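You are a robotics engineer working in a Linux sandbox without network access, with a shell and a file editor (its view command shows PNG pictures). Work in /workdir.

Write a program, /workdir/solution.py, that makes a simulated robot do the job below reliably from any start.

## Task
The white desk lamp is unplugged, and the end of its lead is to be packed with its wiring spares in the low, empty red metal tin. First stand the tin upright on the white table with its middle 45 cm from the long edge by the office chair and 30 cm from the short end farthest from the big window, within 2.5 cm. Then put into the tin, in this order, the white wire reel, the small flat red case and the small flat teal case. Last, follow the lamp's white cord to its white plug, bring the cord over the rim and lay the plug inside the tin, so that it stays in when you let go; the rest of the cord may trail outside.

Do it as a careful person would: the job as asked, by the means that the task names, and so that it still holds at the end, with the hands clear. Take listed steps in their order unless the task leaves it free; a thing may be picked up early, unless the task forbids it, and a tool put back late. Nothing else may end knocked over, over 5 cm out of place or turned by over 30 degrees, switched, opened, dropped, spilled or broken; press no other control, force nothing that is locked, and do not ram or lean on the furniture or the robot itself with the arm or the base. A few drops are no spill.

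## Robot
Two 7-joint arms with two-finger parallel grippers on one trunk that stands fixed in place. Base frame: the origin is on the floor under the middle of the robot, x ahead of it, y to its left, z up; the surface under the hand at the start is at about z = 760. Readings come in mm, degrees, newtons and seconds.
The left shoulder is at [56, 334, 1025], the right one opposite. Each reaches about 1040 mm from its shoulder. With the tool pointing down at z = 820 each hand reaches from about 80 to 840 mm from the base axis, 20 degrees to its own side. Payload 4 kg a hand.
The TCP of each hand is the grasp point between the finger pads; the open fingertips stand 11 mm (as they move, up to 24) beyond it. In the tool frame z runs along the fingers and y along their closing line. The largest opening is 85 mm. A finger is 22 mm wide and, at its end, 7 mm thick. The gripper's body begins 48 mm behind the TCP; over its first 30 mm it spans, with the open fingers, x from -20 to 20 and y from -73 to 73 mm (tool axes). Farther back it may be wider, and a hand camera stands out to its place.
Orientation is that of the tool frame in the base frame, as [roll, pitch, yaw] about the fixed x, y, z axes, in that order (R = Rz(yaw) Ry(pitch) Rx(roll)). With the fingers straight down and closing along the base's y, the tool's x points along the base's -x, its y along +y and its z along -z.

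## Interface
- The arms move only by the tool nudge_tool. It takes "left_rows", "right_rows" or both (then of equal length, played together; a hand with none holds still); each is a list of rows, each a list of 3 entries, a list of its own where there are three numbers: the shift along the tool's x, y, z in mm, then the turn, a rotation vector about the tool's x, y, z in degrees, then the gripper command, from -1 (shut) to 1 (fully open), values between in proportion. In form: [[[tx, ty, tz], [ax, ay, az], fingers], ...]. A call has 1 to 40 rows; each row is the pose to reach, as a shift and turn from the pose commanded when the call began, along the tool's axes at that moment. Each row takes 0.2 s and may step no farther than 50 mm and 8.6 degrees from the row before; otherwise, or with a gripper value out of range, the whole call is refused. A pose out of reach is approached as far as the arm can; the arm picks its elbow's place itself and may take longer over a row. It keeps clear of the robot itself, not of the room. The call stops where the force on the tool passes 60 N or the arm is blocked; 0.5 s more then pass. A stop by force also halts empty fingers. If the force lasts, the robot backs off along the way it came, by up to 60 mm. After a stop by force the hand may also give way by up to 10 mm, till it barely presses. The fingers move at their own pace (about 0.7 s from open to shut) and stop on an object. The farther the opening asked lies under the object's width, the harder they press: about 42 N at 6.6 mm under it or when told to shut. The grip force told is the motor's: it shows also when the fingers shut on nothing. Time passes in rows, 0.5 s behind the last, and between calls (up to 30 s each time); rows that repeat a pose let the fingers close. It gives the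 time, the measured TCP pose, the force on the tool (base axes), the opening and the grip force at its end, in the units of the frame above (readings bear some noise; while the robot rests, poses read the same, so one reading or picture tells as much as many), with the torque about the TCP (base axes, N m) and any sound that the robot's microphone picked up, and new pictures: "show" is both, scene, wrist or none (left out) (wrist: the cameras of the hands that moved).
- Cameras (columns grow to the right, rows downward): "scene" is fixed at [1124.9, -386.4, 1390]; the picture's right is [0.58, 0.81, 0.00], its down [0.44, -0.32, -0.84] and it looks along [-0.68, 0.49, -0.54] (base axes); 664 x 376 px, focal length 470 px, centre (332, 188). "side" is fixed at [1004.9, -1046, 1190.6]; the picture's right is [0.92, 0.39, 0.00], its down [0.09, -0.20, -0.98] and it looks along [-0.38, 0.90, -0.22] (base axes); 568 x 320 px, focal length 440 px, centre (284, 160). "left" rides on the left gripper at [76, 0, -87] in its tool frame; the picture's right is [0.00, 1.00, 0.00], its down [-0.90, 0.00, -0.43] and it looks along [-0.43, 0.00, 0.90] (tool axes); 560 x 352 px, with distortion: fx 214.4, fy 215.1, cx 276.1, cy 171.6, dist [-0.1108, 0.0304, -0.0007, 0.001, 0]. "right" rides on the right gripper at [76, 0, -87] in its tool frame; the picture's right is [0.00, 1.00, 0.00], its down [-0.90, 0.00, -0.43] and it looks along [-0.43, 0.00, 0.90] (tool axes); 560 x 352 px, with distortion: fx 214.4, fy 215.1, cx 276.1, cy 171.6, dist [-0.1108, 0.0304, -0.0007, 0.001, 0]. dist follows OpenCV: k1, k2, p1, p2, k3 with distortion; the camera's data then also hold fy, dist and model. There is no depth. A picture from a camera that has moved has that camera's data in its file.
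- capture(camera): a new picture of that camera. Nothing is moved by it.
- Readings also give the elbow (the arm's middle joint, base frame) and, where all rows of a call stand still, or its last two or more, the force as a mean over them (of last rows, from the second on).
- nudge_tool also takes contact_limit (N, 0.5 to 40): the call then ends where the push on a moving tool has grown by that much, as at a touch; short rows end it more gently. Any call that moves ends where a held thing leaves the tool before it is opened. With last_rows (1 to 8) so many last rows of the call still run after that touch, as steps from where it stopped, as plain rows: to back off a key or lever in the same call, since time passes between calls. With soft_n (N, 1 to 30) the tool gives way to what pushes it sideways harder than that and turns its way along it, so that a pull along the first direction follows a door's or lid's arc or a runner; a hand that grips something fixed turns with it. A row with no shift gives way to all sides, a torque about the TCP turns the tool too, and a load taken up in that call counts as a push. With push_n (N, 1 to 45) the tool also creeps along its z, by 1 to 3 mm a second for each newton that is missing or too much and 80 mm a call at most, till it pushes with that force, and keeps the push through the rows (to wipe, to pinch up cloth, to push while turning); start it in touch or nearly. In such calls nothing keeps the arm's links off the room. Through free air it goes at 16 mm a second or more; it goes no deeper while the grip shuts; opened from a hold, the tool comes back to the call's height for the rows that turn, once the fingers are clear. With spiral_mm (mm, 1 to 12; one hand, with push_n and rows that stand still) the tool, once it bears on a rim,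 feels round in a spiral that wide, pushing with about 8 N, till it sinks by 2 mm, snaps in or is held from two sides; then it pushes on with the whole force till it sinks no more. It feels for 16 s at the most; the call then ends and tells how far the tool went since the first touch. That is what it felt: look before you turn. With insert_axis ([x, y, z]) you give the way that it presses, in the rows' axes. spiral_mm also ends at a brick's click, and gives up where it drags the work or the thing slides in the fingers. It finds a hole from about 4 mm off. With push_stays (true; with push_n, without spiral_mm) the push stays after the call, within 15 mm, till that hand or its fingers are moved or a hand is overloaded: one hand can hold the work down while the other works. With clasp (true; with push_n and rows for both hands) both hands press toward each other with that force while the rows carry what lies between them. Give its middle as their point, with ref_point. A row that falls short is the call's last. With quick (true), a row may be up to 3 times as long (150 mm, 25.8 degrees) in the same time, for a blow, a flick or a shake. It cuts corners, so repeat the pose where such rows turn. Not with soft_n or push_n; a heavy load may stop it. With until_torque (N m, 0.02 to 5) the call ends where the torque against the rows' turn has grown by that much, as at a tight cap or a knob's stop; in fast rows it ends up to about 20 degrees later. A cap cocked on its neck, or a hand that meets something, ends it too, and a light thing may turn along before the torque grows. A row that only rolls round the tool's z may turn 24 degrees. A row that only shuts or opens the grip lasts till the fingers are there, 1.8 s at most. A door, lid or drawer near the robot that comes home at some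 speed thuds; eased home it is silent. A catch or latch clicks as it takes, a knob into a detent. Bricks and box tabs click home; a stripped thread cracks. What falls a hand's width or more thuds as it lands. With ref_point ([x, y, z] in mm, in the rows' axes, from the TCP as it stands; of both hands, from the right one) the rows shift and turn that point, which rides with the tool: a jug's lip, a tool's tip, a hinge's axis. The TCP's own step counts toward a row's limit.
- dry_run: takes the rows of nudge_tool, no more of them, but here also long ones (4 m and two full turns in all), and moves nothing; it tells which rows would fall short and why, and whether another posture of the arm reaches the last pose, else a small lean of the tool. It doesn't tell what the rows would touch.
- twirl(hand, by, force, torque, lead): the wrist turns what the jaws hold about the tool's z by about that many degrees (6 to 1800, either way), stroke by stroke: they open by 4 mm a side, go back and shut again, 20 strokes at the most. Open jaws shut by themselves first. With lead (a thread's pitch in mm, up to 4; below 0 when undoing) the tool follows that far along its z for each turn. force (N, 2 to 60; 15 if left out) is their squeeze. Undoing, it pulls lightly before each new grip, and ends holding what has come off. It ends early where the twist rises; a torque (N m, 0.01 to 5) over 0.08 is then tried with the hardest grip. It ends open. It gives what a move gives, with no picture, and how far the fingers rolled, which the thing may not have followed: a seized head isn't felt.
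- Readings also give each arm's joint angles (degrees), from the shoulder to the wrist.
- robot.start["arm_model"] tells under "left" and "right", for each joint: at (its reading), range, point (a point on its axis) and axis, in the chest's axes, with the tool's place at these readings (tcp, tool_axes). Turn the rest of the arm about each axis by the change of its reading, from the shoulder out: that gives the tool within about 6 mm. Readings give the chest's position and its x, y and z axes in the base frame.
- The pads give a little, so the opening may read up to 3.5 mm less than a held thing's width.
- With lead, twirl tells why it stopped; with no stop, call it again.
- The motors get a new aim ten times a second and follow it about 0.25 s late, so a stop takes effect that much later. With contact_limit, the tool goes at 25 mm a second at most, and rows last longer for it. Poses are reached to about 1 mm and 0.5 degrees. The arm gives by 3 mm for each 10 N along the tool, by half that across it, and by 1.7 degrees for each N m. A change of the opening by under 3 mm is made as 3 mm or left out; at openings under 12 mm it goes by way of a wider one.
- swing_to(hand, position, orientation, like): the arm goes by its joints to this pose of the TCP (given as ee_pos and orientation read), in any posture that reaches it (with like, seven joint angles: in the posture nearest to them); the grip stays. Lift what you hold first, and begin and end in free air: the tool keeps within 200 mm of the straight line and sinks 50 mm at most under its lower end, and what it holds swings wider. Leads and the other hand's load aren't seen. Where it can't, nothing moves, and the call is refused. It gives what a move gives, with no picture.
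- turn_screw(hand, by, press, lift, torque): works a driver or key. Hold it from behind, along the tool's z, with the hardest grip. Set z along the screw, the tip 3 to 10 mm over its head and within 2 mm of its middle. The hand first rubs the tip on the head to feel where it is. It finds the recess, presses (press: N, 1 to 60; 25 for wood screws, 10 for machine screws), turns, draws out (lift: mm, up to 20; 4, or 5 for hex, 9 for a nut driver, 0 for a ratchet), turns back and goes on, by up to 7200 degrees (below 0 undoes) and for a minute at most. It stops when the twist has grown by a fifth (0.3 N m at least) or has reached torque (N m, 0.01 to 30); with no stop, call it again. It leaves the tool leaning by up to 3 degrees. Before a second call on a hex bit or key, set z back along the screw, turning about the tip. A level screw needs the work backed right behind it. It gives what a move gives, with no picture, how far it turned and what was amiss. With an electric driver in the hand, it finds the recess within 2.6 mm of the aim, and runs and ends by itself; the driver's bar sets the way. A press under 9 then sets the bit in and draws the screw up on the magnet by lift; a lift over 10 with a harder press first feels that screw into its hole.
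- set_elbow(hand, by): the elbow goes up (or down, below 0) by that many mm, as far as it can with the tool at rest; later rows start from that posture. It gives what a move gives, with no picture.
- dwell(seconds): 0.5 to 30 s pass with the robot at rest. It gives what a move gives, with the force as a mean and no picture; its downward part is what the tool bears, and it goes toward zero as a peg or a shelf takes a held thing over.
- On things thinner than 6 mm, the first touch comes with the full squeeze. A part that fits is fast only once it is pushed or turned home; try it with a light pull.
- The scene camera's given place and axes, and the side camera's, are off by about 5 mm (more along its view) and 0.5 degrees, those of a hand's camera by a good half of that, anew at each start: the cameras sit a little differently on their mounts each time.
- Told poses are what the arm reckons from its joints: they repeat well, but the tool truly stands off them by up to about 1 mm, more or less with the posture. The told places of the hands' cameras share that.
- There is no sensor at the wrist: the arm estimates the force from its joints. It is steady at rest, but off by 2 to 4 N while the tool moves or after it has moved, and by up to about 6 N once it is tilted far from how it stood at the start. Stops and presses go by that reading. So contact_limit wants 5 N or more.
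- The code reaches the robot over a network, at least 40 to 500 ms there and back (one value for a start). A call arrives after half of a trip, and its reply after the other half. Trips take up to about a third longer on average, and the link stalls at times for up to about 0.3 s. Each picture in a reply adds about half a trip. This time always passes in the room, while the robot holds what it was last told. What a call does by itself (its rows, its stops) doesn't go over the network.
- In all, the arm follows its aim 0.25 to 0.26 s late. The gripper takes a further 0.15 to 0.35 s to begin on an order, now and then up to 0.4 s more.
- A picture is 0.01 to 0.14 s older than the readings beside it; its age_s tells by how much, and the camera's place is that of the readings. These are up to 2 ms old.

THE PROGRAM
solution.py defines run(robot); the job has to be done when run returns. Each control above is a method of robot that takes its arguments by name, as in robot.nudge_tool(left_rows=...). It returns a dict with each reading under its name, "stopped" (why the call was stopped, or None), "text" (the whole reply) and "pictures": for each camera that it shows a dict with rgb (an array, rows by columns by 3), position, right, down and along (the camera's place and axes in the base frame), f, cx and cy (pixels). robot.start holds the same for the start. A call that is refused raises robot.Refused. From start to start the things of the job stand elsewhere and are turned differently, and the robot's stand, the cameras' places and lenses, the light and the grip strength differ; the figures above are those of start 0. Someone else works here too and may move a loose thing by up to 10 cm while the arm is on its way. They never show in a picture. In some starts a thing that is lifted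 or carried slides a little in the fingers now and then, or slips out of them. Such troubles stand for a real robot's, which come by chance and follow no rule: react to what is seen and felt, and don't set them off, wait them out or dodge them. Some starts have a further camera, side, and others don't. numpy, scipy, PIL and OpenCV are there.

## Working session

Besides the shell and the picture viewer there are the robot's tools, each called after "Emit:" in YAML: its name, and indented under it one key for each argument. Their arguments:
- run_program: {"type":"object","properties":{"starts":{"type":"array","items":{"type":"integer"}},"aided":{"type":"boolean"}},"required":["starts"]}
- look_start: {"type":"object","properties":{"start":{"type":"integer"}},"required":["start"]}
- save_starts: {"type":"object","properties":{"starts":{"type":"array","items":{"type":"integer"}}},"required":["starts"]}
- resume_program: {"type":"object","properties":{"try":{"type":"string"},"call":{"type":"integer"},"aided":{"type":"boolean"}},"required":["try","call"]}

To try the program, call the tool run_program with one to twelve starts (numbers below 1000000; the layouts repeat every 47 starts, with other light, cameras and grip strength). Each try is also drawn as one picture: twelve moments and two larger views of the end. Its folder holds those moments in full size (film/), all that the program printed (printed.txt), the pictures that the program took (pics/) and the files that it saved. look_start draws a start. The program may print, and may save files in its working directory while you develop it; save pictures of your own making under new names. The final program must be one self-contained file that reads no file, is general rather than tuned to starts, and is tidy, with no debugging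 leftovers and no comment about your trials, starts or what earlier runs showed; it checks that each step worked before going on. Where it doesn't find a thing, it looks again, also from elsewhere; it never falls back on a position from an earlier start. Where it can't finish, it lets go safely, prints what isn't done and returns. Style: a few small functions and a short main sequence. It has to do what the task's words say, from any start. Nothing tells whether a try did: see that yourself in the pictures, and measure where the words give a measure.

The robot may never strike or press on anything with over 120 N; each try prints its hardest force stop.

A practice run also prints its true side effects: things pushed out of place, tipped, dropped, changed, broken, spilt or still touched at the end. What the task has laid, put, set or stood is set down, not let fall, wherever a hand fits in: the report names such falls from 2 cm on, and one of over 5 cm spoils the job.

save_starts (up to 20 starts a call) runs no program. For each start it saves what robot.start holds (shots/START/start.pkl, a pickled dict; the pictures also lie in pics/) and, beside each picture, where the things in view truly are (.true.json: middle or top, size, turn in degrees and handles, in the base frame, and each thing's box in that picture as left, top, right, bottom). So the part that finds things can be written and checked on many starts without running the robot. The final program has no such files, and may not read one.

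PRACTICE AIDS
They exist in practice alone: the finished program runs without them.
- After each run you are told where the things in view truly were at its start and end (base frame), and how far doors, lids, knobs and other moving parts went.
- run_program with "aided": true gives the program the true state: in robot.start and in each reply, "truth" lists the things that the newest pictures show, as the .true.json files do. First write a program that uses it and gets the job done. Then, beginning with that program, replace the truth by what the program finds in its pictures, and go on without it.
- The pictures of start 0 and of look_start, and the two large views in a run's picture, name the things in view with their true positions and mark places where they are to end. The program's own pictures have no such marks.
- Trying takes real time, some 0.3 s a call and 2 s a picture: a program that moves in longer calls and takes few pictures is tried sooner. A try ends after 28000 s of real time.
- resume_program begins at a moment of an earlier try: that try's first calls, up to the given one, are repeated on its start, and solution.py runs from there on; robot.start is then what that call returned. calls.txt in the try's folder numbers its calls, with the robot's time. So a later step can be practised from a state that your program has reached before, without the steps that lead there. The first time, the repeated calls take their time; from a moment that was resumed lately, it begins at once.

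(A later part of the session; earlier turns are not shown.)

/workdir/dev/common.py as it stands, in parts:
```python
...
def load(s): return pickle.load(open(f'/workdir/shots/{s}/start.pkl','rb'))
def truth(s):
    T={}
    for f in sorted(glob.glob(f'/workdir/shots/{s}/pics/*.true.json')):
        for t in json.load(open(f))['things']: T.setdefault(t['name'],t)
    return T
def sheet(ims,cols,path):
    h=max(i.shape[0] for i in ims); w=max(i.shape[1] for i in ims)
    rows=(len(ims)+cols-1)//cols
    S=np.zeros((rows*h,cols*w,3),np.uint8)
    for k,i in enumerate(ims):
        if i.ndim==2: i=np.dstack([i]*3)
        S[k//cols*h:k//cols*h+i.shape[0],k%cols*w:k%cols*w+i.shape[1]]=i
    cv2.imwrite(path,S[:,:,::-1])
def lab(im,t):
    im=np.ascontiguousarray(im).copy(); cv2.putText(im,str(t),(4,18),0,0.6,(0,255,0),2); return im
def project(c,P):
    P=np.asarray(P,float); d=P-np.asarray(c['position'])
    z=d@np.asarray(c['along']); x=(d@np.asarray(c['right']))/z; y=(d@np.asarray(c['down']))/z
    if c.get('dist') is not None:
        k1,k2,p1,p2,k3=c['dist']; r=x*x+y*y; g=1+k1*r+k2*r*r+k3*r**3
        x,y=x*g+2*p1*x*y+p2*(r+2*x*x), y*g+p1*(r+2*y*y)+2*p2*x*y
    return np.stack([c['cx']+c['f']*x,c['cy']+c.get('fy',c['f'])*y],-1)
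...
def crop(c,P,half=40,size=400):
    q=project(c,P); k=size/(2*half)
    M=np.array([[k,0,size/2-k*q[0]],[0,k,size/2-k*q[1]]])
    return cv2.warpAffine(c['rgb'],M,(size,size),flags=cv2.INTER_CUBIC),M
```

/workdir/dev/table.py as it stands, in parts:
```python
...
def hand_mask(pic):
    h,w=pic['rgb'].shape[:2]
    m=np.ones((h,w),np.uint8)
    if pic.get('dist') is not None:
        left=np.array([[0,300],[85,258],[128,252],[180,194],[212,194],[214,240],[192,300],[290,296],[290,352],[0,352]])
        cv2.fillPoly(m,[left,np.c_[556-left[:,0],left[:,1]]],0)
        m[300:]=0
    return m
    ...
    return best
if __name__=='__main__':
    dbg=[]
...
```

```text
truly, at the end (base frame, mm): scrap tin middle [767.0, -34.0, 790.0], turned -53.0 degrees; wire reel middle [560.0, 31.0, 770.0], turned -105.0 degrees; clip case middle [619.0, -85.0, 767.0], turned 85.0 degrees; washer case middle [680.0, -285.0, 767.0], turned 31.0 degrees; desk lamp plug middle [982.0, 460.0, 776.0], turned -67.0 degrees; small speaker middle [940.0, 531.0, 815.0], turned -35.0 degrees; desk lamp cord middle [1035.0, 354.0, 772.0]; box canvas middle [1103.0, 439.0, 910.0], turned -45.0 degrees; box canvas middle [1124.0, 319.0, 860.0], turned -45.0 degrees; acrylic paint bottle middle [714.0, 587.0, 713.0], turned -74.0 degrees; acrylic paint bottle middle [672.0, 559.0, 713.0], turned -58.0 degrees; sticker box middle [763.0, 707.0, 744.0], turned -45.0 degrees; acrylic paint bottle middle [640.0, 584.0, 713.0], turned -58.0 degrees; desk lamp middle [1082.0, 75.0, 980.0], turned -45.0 degrees; acrylic paint bottle middle [643.0, 644.0, 713.0], turned -57.0 degrees; acrylic paint bottle middle [608.0, 608.0, 713.0], turned -11.0 degrees
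truly, parts that move: desk lamp head turns from 0 (shut) to 70 (open) degrees: -0 at the start, -0 to -0 on the way, -0 at the end
80.0, 0.1, -180.0]
left_ft_force: [0.0, -0.9, -0.5]
left_ft_torque: [0.18, -0.03, 0.18]
left_grip_width: 85.3
left_grasp_force: 0.1
left_joint angles: [-14.4, 10.6, -40.1, 88.0, 6.9, 83.9, 154.0]
left_elbow: [129.1, 355.0, 1438.9]
right_ee_pos: [400.1, -400.1, 1100.0]
right_orientation: [-179.9, -19.9, 0.0]
right_ft_force: [1.8, -1.4, -0.8]
right_ft_torque: [0.19, 0.3, 0.15]
right_grip_width: 85.3
right_grasp_force: 0.1
right_joint angles: [-16.3, -8.9, 0.6, 108.0, -6.4, 62.0, 19.0]
right_elbow: [-4.0, -317.0, 1440.1]
chest position: [-0.1, -0.1, 1024.7]
chest axes: [[1.0, 0.0, 0.0], [0.0, 1.0, 0.0], [0.0, 0.0, 1.0]]
sR t 9.0 err [0.5 0.1 0.1] 0.2 str 361 F [-0.6, -3.6, -0.5] w 85.3 0.0 [-26.4, -5.9, -36.6, 122.3, 13.3, 20.1, -22.4] None
 t 10.7 err [ 0.1  0.5 -0.3] 0.6 str 439 F [1.3, -1.7, 1.5] w 85.3 0.0 [-16.0, -9.2, 1.3, 108.4, -7.0, 61.5, 20.0] None
time_s: 19.1
left_ee_pos: [449.9, 250.0, 1100.1]
left_orientation: [180.0, -30.0, -9.8]
left_ft_force: [0.3, -1.3, -1.5]
left_ft_torque: [0.14, -0.23, 0.38]
left_grip_width: 85.3
left_grasp_force: 0.0
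left_joint angles: [-2.2, -8.4, -12.2, 111.6, -2.0, 46.7, 0.4]
left_elbow: [-3.2, 333.1, 1441.1]
right_ee_pos: [399.3, -400.0, 1099.7]
right_orientation: [-179.9, -20.2, 0.3]
right_ft_force: [0.1, -1.9, -0.9]
right_ft_torque: [0.2, 0.01, 0.2]
right_grip_width: 85.3
right_grasp_force: 0.1
right_joint angles: [-16.0, -9.2, 1.1, 108.4, -6.7, 61.7, 19.7]
right_elbow: [-6.0, -316.9, 1440.2]
chest position: [-0.1, -0.1, 1024.7]
chest axes: [[1.0, 0.0, 0.0], [0.0, 1.0, 0.0], [0.0, 0.0, 1.0]]
sL t 21.3 err [-0.9 -0.5 -0.7] 0.3 str 388 F [0.1, -2.0, -2.0] w 85.3 0.1 [1.4, 1.9, -57.4, 117.2, 50.2, 36.0, -73.1] None
clear 165.52084498415175
f0 t 23.9 err [ 0.5  1.2 -0.1] 0.2 str 434 F [-1.9, -1.4, -0.2] w 85.3 0.0 [-10.6, 26.4, -34.6, 108.7, 90.6, 13.9, -83.4] None
clear 79.63456992749084
f1 t 25.9 err [-0.1 -1.1 -0.4] 0.3 str 518 F [-0.8, -0.8, 0.8] w 85.3 0.1 [-20.5, 47.0, -33.5, 90.6, 117.7, 19.2, -102.0] None
(0, 78, 250, np.float64(30.45731369448697))
p0 t 28.9 err [-0.3  0.8 -0.1] 0.3 str 698 F [-0.9, -1.2, -0.7] w 85.3 0.0 [-19.5, 70.4, -51.9, 35.1, 59.8, 50.9, -19.8] None
(10, 48, 250, np.float64(24.73203328561385))
p2 t 32.6 err [ 0.  -0.8 -0.4] 0.4 str 544 F [-1.7, -3.0, -0.9] w 85.3 0.1 [-15.1, 63.1, -25.8, 85.2, 148.9, 44.1, -139.8] None
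(30, 50, 190, np.float64(38.677652562445715))
p3 t 33.9 err [-0.2  1.   0.7] 0.1 str 654 F [-1.9, -1.0, 0.7] w 85.3 0.0 [-3.0, 76.9, -29.0, 54.4, 117.0, 55.0, -115.8] None
```

```bash
cd /workdir/dev; ls -l --time-style=full-iso ../runs/003*/printed.txt | awk '{print $7,$9}'; python3 -c "
from common import *
ims=[]
for s in [0,1,2,3,4,6,7,9,10,12,13,14]:
    L=dict(pickle.load(open(f'../runs/003_start{s}/log.pkl','rb'))); P=np.array(truth(s)['desk lamp plug']['centre'])+[0,0,5]
    for t in ['f1' if P[1]>350 else 'f0','p0','p2','p3']:
        c=L[t]['pictures']['left']; d=np.linalg.norm(P-c['position'])
        ims.append(lab(crop(c,P,65*214/d,250)[0],f'{s} {t}'))
sheet(ims,8,'../tmp/a.png')
"
```

```text
20:00:27.598447822 ../runs/003_start0/printed.txt
20:01:44.318450626 ../runs/003_start1/printed.txt
20:02:38.854452619 ../runs/003_start10/printed.txt
20:02:50.614453049 ../runs/003_start12/printed.txt
20:00:58.618448956 ../runs/003_start13/printed.txt
20:01:37.294450370 ../runs/003_start14/printed.txt
20:00:43.566448406 ../runs/003_start2/printed.txt
20:01:49.662450822 ../runs/003_start3/printed.txt
20:00:48.142448573 ../runs/003_start4/printed.txt
20:01:41.982450541 ../runs/003_start6/printed.txt
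20:02:44.234452816 ../runs/003_start7/printed.txt
20:02:39.630452648 ../runs/003_start9/printed.txt
```

View /workdir/tmp/a.png

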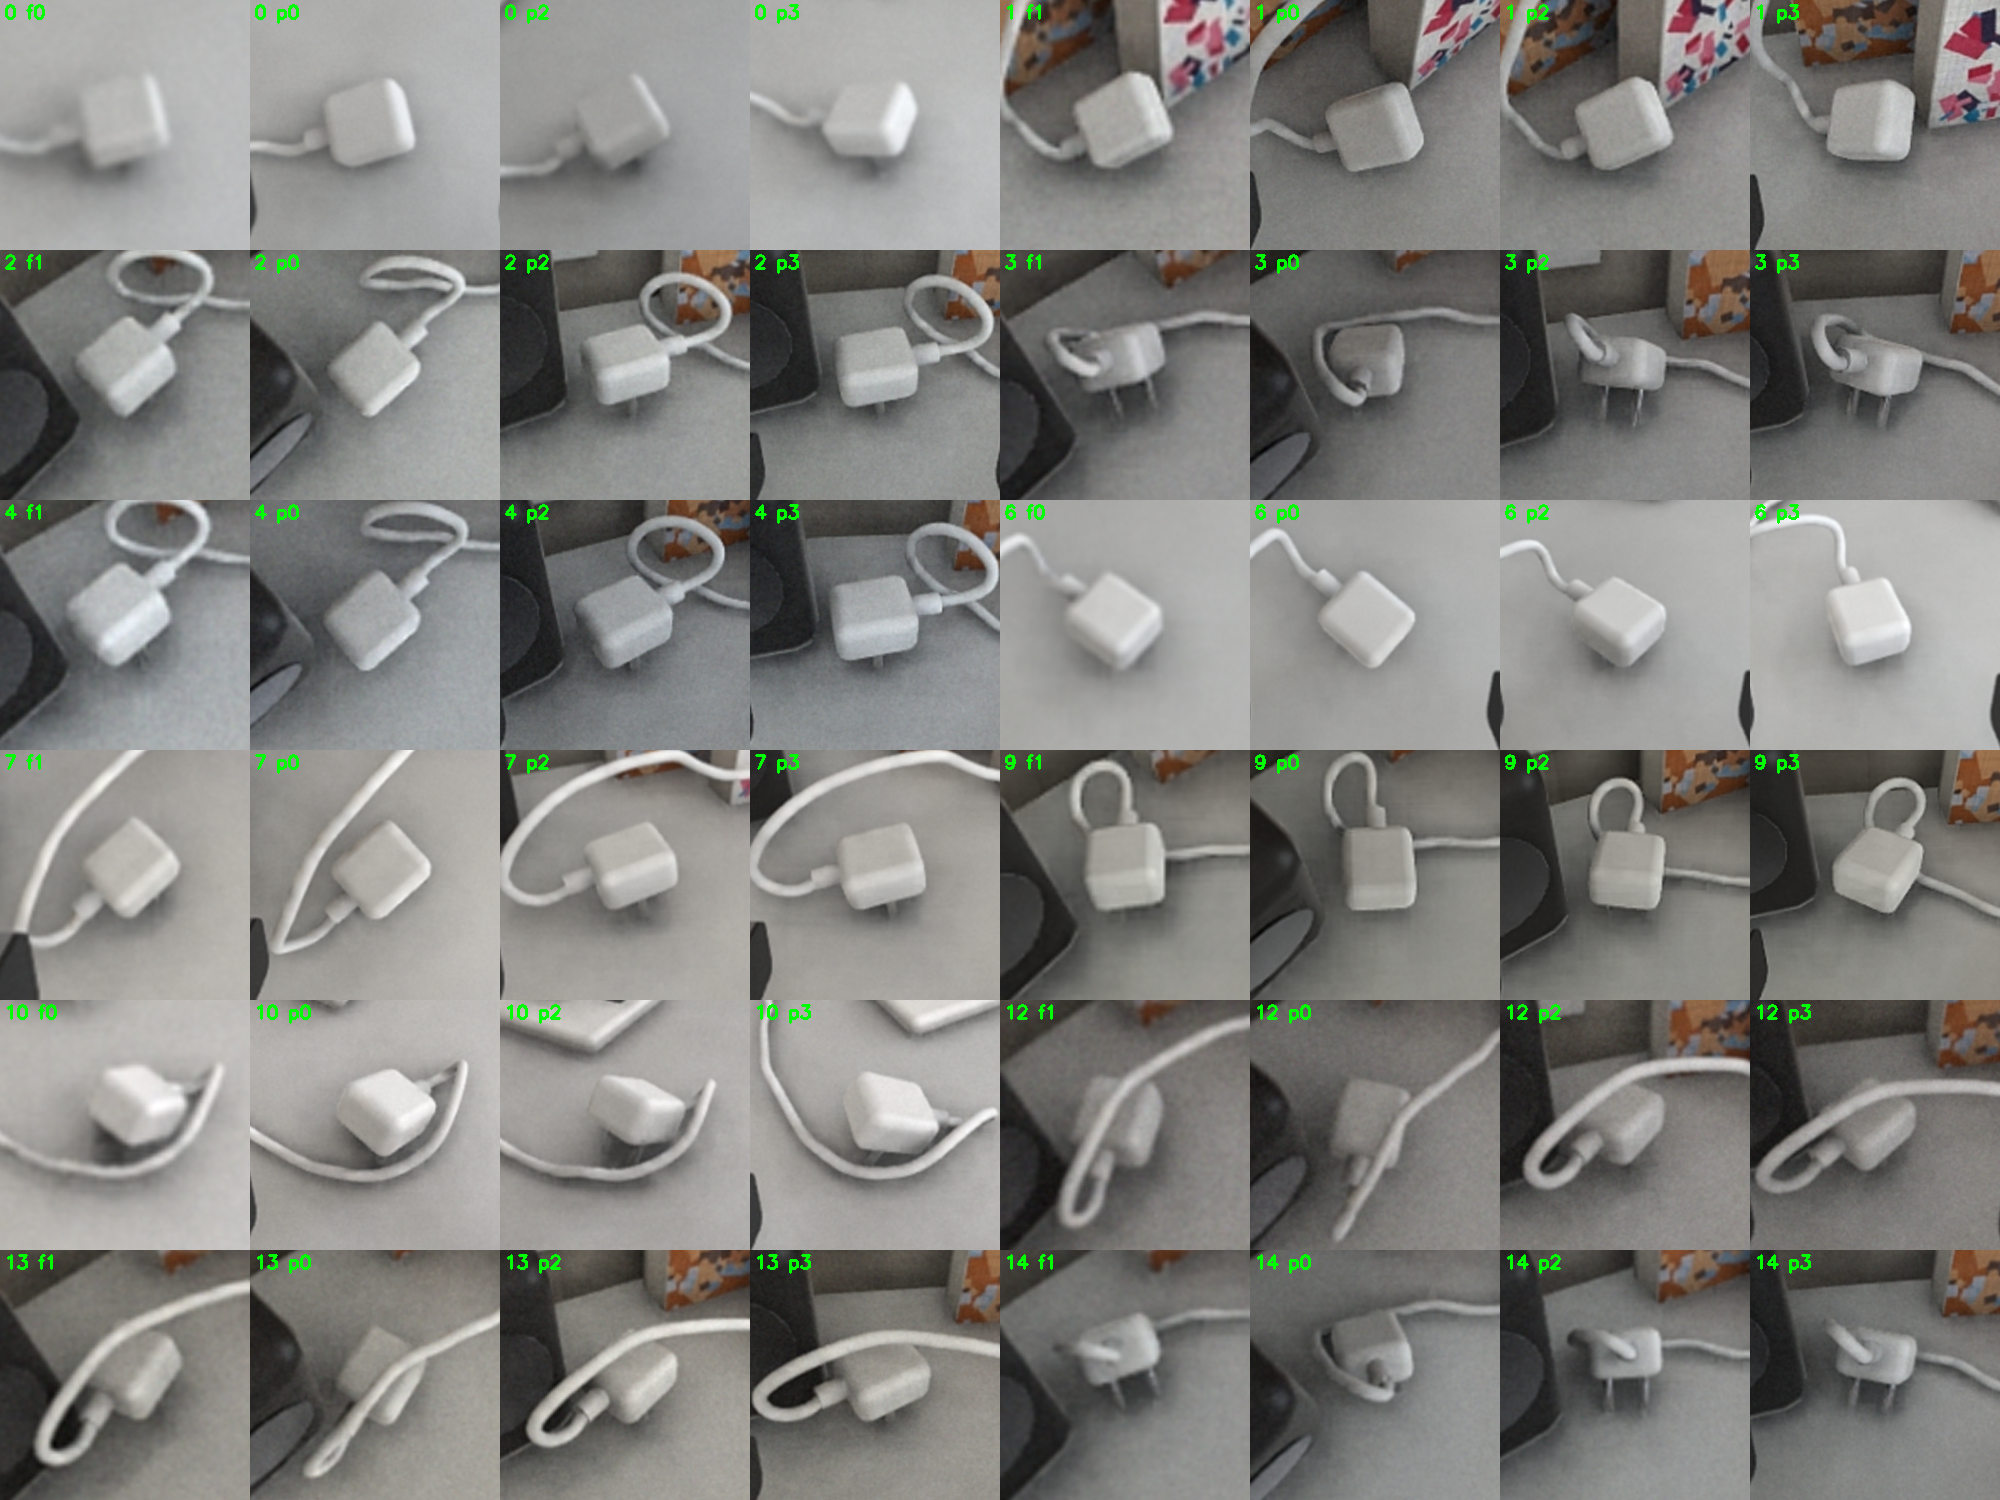

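```bash
cd /workdir/dev; cat > plug.py <<'E'
from common import *
from table import hand_mask
from lib0 import *
import itertools,time
TABLE=760.
HALF=np.array([18,20,12.]); BEVEL=4.
def sample(img,px):
    flat=px.reshape(-1,2).astype(np.float32); n=len(flat); pad=-n%1024
    m=np.r_[flat,np.zeros((pad,2),np.float32)].reshape(-1,1024,2)
    return cv2.remap(img,m,None,cv2.INTER_LINEAR,borderValue=np.nan).ravel()[:n].reshape(px.shape[:-1])
def unit(v): return v/(np.linalg.norm(v,axis=-1,keepdims=True)+1e-9)
def prep(pic,near):
    scale=pic['f']/np.linalg.norm(near-pic['position'])
    g=cv2.GaussianBlur(np.log(pic['rgb'].min(2).astype(np.float32)+10),(0,0),0.7)
    k=int(4*scale+.5)*2+1
    o=cv2.morphologyEx(g,cv2.MORPH_OPEN,cv2.getStructuringElement(cv2.MORPH_ELLIPSE,(k,k)))
    o=cv2.GaussianBlur(o,(0,0),0.6)
    bad=hand_mask(pic)==0; g[bad]=np.nan;o[bad]=np.nan
    return pic,g,o,1.3/scale
def step(d):
    d=np.nan_to_num(d)
    return np.log1p(np.minimum(np.abs(d),.25)/.03)*np.where(d>0,1,.6)
def outline(C,R,eye):
    look=unit(C-eye); A=R.transpose(0,2,1)
    n=unit(np.cross(A,look[:,None])); n=np.concatenate([n,-n],1)
    s=np.sign(np.round(n@R,4))*(HALF-BEVEL)
    mid=C[:,None]+s@A+BEVEL*n
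    along=np.tile(A*(HALF-BEVEL)[:,None],(1,2,1))
    w=np.linalg.norm(np.cross(along,look[:,None]),axis=-1)
    return mid,along,n,w/w.sum(1,keepdims=True)
def edge_steps(pic,img,mid,along,n,gap,ts):
    m=project(pic,mid); a=project(pic,mid+along)-m; q=project(pic,mid+n*gap)-m
    p=m[:,:,None]+a[:,:,None]*ts[:,None]; q=q[:,:,None]
    return sample(img,p-q)-sample(img,p+q)
FEET=np.array([[x*14,y*16,z*8,4] for x in(-1,1) for y in(-1,1) for z in(-1,1)]+[[9.5,0,-29,2],[-9.5,0,-29,2],[0,-32,0,4.5]])
def lowest(C,R): return (C[:,2,None]+R[:,2]@FEET[:,:3].T-FEET[:,3]).min(1)
def score(C,R,views,wide=1.,parts=False):
    tot=0;bt=0
    for pic,g,o,gap in views:
        mid,along,n,w=outline(C,R,pic['position'])
        d=edge_steps(pic,o,mid,along,n,gap*wide,np.linspace(-.9,.9,5))
        tot=tot+((step(d).mean(2)+step(d.mean(2)))/2*w).sum(1)
        look=unit(C-pic['position']); b=-R[:,:,1]
        n=unit(np.cross(b,look)); n=np.stack([n,-n],1)
        mid=(C+b*27)[:,None]+n*4.5
        d=edge_steps(pic,g,mid,np.stack([b,b],1)*5,n,gap*wide,np.linspace(-.8,.8,3))
        e=step(d.mean(2)); bt=bt+(e.mean(1)+e.min(1))/2*np.clip(2.2*(0.75-(b*look).sum(1)),0,1)
    h=lowest(C,R)-TABLE
    pr=-0.03*np.maximum(-h-2,0)-0.012*np.maximum(h-3,0)
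    if parts: return tot/len(views),bt/len(views),pr
    return (tot+.22*bt)/len(views)+pr
rng=np.random.default_rng(0)
def climb(C,R,views,rounds,spread,keep,kids):
    for k in range(rounds):
        s=spread*(0.25**(k/max(rounds-1,1)))
        n=len(C); j=rng.random((n,kids,1))*s; j[:,0]=0
        C2=(C[:,None]+rng.normal(size=(n,kids,3))*j).reshape(-1,3)
        R2=(Rot.from_rotvec((rng.normal(size=(n,kids,3))*j*0.05).reshape(-1,3)).as_matrix().reshape(n,kids,3,3)@R[:,None]).reshape(-1,3,3)
        sc=score(C2,R2,views,wide=max(1,s/1.5)).reshape(n,kids); i=sc.argmax(1)+np.arange(n)*kids
        o=np.argsort(-sc.max(1))[:max(keep,int(n*.7))]; C,R,best=C2[i[o]],R2[i[o]],sc.max(1)[o]
    return C,R,best
FLIPS=Rot.create_group('D4').as_matrix()
def fit_plug(pics,near,spread=8):
    views=[prep(p,near) for p in pics]
    n=6000
    R=np.r_[Rot.random(n//2,random_state=1).as_matrix(),Rot.from_euler('xyz',rng.normal(size=(n//2,3))*[25,10,360],degrees=True).as_matrix()]
    C=near+rng.normal(size=(n,3))*spread; C[:,2]+=TABLE-lowest(C,R)+rng.normal(size=n)*2
    o=np.argsort(-score(C,R,views,wide=3))[:200]
    C,R,s=climb(C[o],R[o],views,10,4,12,24)
    C,R=np.repeat(C[:8],8,0),(R[:8,None]@FLIPS).reshape(-1,3,3)
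    C,R,s=climb(C,R,views,12,2,24,24)
    return C,R,s,views
def draw(im,M,pic,C,R,col=(0,255,0)):
    f=lambda P:tuple((M@np.r_[project(pic,P),1]).astype(int).tolist())
    mid,along,n,w=outline(C[None],R[None],pic['position'])
    for m,a in zip(mid[0],along[0]): cv2.line(im,f(m-a),f(m+a),col,1,cv2.LINE_AA)
    cv2.line(im,f(C-R[:,1]*20),f(C-R[:,1]*33),(255,0,0),2)
    for x in(-9.5,9.5): cv2.line(im,f(C+R@[x,0,-12]),f(C+R@[x,0,-31]),(0,0,255),1)
if __name__=='__main__':
    ims=[]
    for s in [0,1,2,3,4,6,7,9,10,12,13,14,8]:
        L=dict(pickle.load(open(f'../runs/003_start{s}/log.pkl' if s!=8 else '../runs/002_start8/log.pkl','rb'))); T=truth(s)['desk lamp plug'];P=np.array(T['centre'])+[0,0,5]
        pics=[L[t]['pictures']['left'] for t in ['p0','p2','p3']]
        t0=time.time();C,R,sc,views=fit_plug(pics,P+rng.normal(size=3)*4)
        yaw=np.degrees(np.arctan2(R[0,1,0],R[0,0,0])); other=[x for x,r in zip(sc,R) if r[:,1]@R[0][:,1]<.8]
        print(s,np.round(C[0]-9.5*R[0,:,2]-T['centre'],1),round((yaw-T['yaw']+180)%360-180),round(np.degrees(np.arccos(R[0,2,2]))),T['tilt'],np.round(score(C[:1],R[:1],views,parts=True),2).ravel(),round(sc[0]-max(other+[0]),2),round(time.time()-t0,1))
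        for c in pics:
            im,M=crop(c,P,50*214/np.linalg.norm(P-c['position']),200); draw(im,M,c,C[0],R[0]); ims.append(lab(im,s))
    sheet(ims,9,'../tmp/a.png')
E
python3 plug.py
```

```text
0 [-1.6 -0.3  0.4] -3 22 21 [ 1.36  0.99 -0.  ] 0.17 0.4
1 [ 3.6 -0.4  0.7] 4 36 44 [ 2.17  1.82 -0.  ] 0.22 0.4
2 [ 3.2 -0.7  0.3] -5 14 2 [ 1.82  2.23 -0.  ] 0.36 0.4
3 [15.5  6.8  9.8] -179 135 43 [ 1.93  1.73 -0.  ] 0.19 0.4
4 [ 3.4 -0.1 -1.5] -4 11 2 [ 2.07  2.06 -0.  ] 0.33 0.4
6 [ 1.5  2.2 10.7] -180 154 1 [ 1.46  1.31 -0.  ] 0.18 0.4
7 [ 0.8 -4.   3.4] 0 11 10 [ 1.62  1.94 -0.  ] 0.35 0.4
9 [ 8.5  1.8 -2.7] 0 36 8 [ 2.04  1.53 -0.  ] 0.27 0.4
10 [ 2.  -3.1  2.1] -178 29 30 [ 1.75  0.56 -0.  ] 0.09 0.4
12 [-2.5  3.9 -0.9] 6 8 1 [ 1.54  1.95 -0.  ] 0.26 0.4
13 [-0.9 -0.1 -0.4] 2 23 1 [ 1.5   2.17 -0.  ] 0.37 0.4
14 [5.  1.9 2.2] 0 45 44 [ 1.81  1.27 -0.  ] 0.14 0.4
8 [-12.2  -5.4  -4.3] -89 52 7 [ 1.97  1.27 -0.  ] 0.02 0.4
```

View /workdir/tmp/a.png

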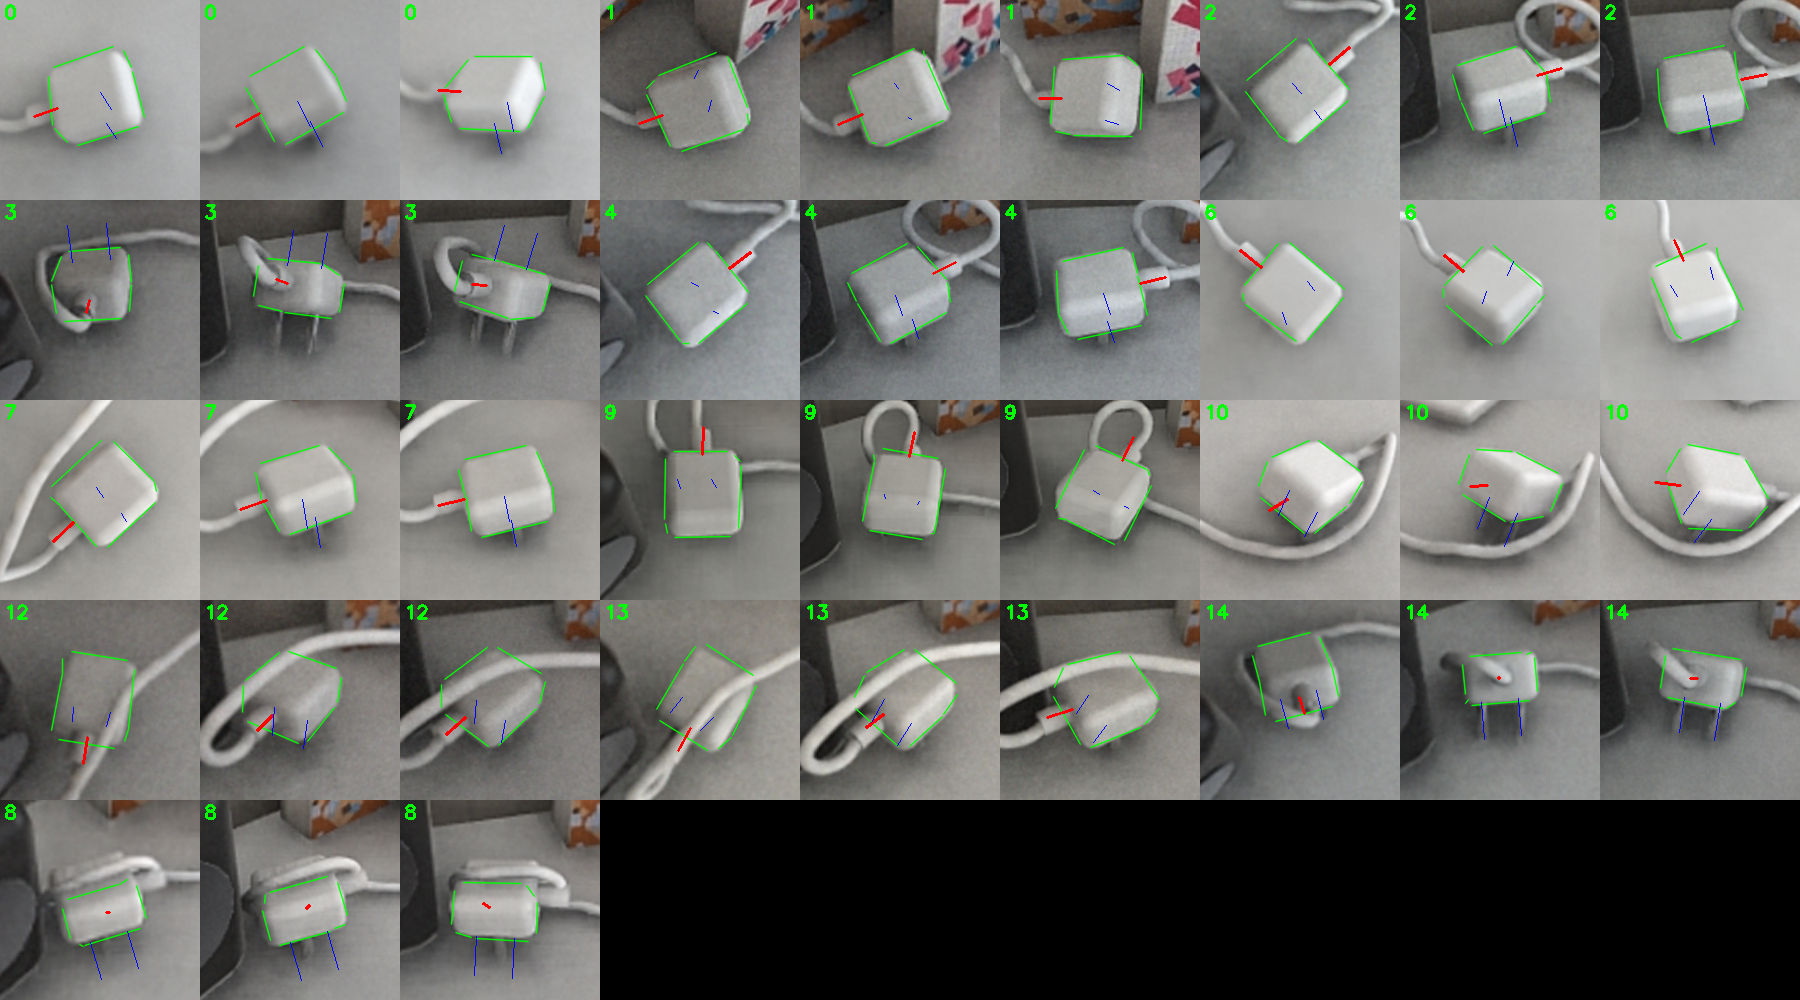

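```bash
cd /workdir/dev; python3 -c "
from common import *
L=dict(pickle.load(open('../runs/002_start8/log.pkl','rb'))); T=truth(8)
def top(c,t,z,half=40,s=0.2):
    a=np.radians(t['yaw']); ex=np.array([np.cos(a),np.sin(a),0]); ey=np.array([-np.sin(a),np.cos(a),0])
    g=np.arange(-half,half,s); X,Y=np.meshgrid(g,-g); P=np.r_[t['centre'][:2],z]+X[...,None]*ex+Y[...,None]*ey
    m=project(c,P).astype(np.float32); im=cv2.remap(c['rgb'],m[...,0],m[...,1],cv2.INTER_CUBIC)
    for k in range(0,400,50): im[k,:6]=0; im[:6,k]=0; im[k,197:203]=(0,255,0); im[197:203,k]=(0,255,0)
    return im
ims=[top(L['c1']['pictures']['left'],T['clip case'],774),top(L['r1']['pictures']['right'],T['washer case'],774),top(L['r1']['pictures']['right'],T['wire reel'],780),crop(L['r2']['pictures']['right'],T['wire reel']['centre'],45,400)[0]]
for s,n,t in [(4,'washer case','sR'),(4,'wire reel','sL'),(9,'wire reel','sR'),(13,'wire reel','sR')]:
    L=dict(pickle.load(open(f'../runs/003_start{s}/log.pkl','rb'))); ims.append(top(list(L[t]['pictures'].values())[0],truth(s)[n],777))
sheet(ims,4,'../tmp/a.png')
"
```

```text
(no output)
```

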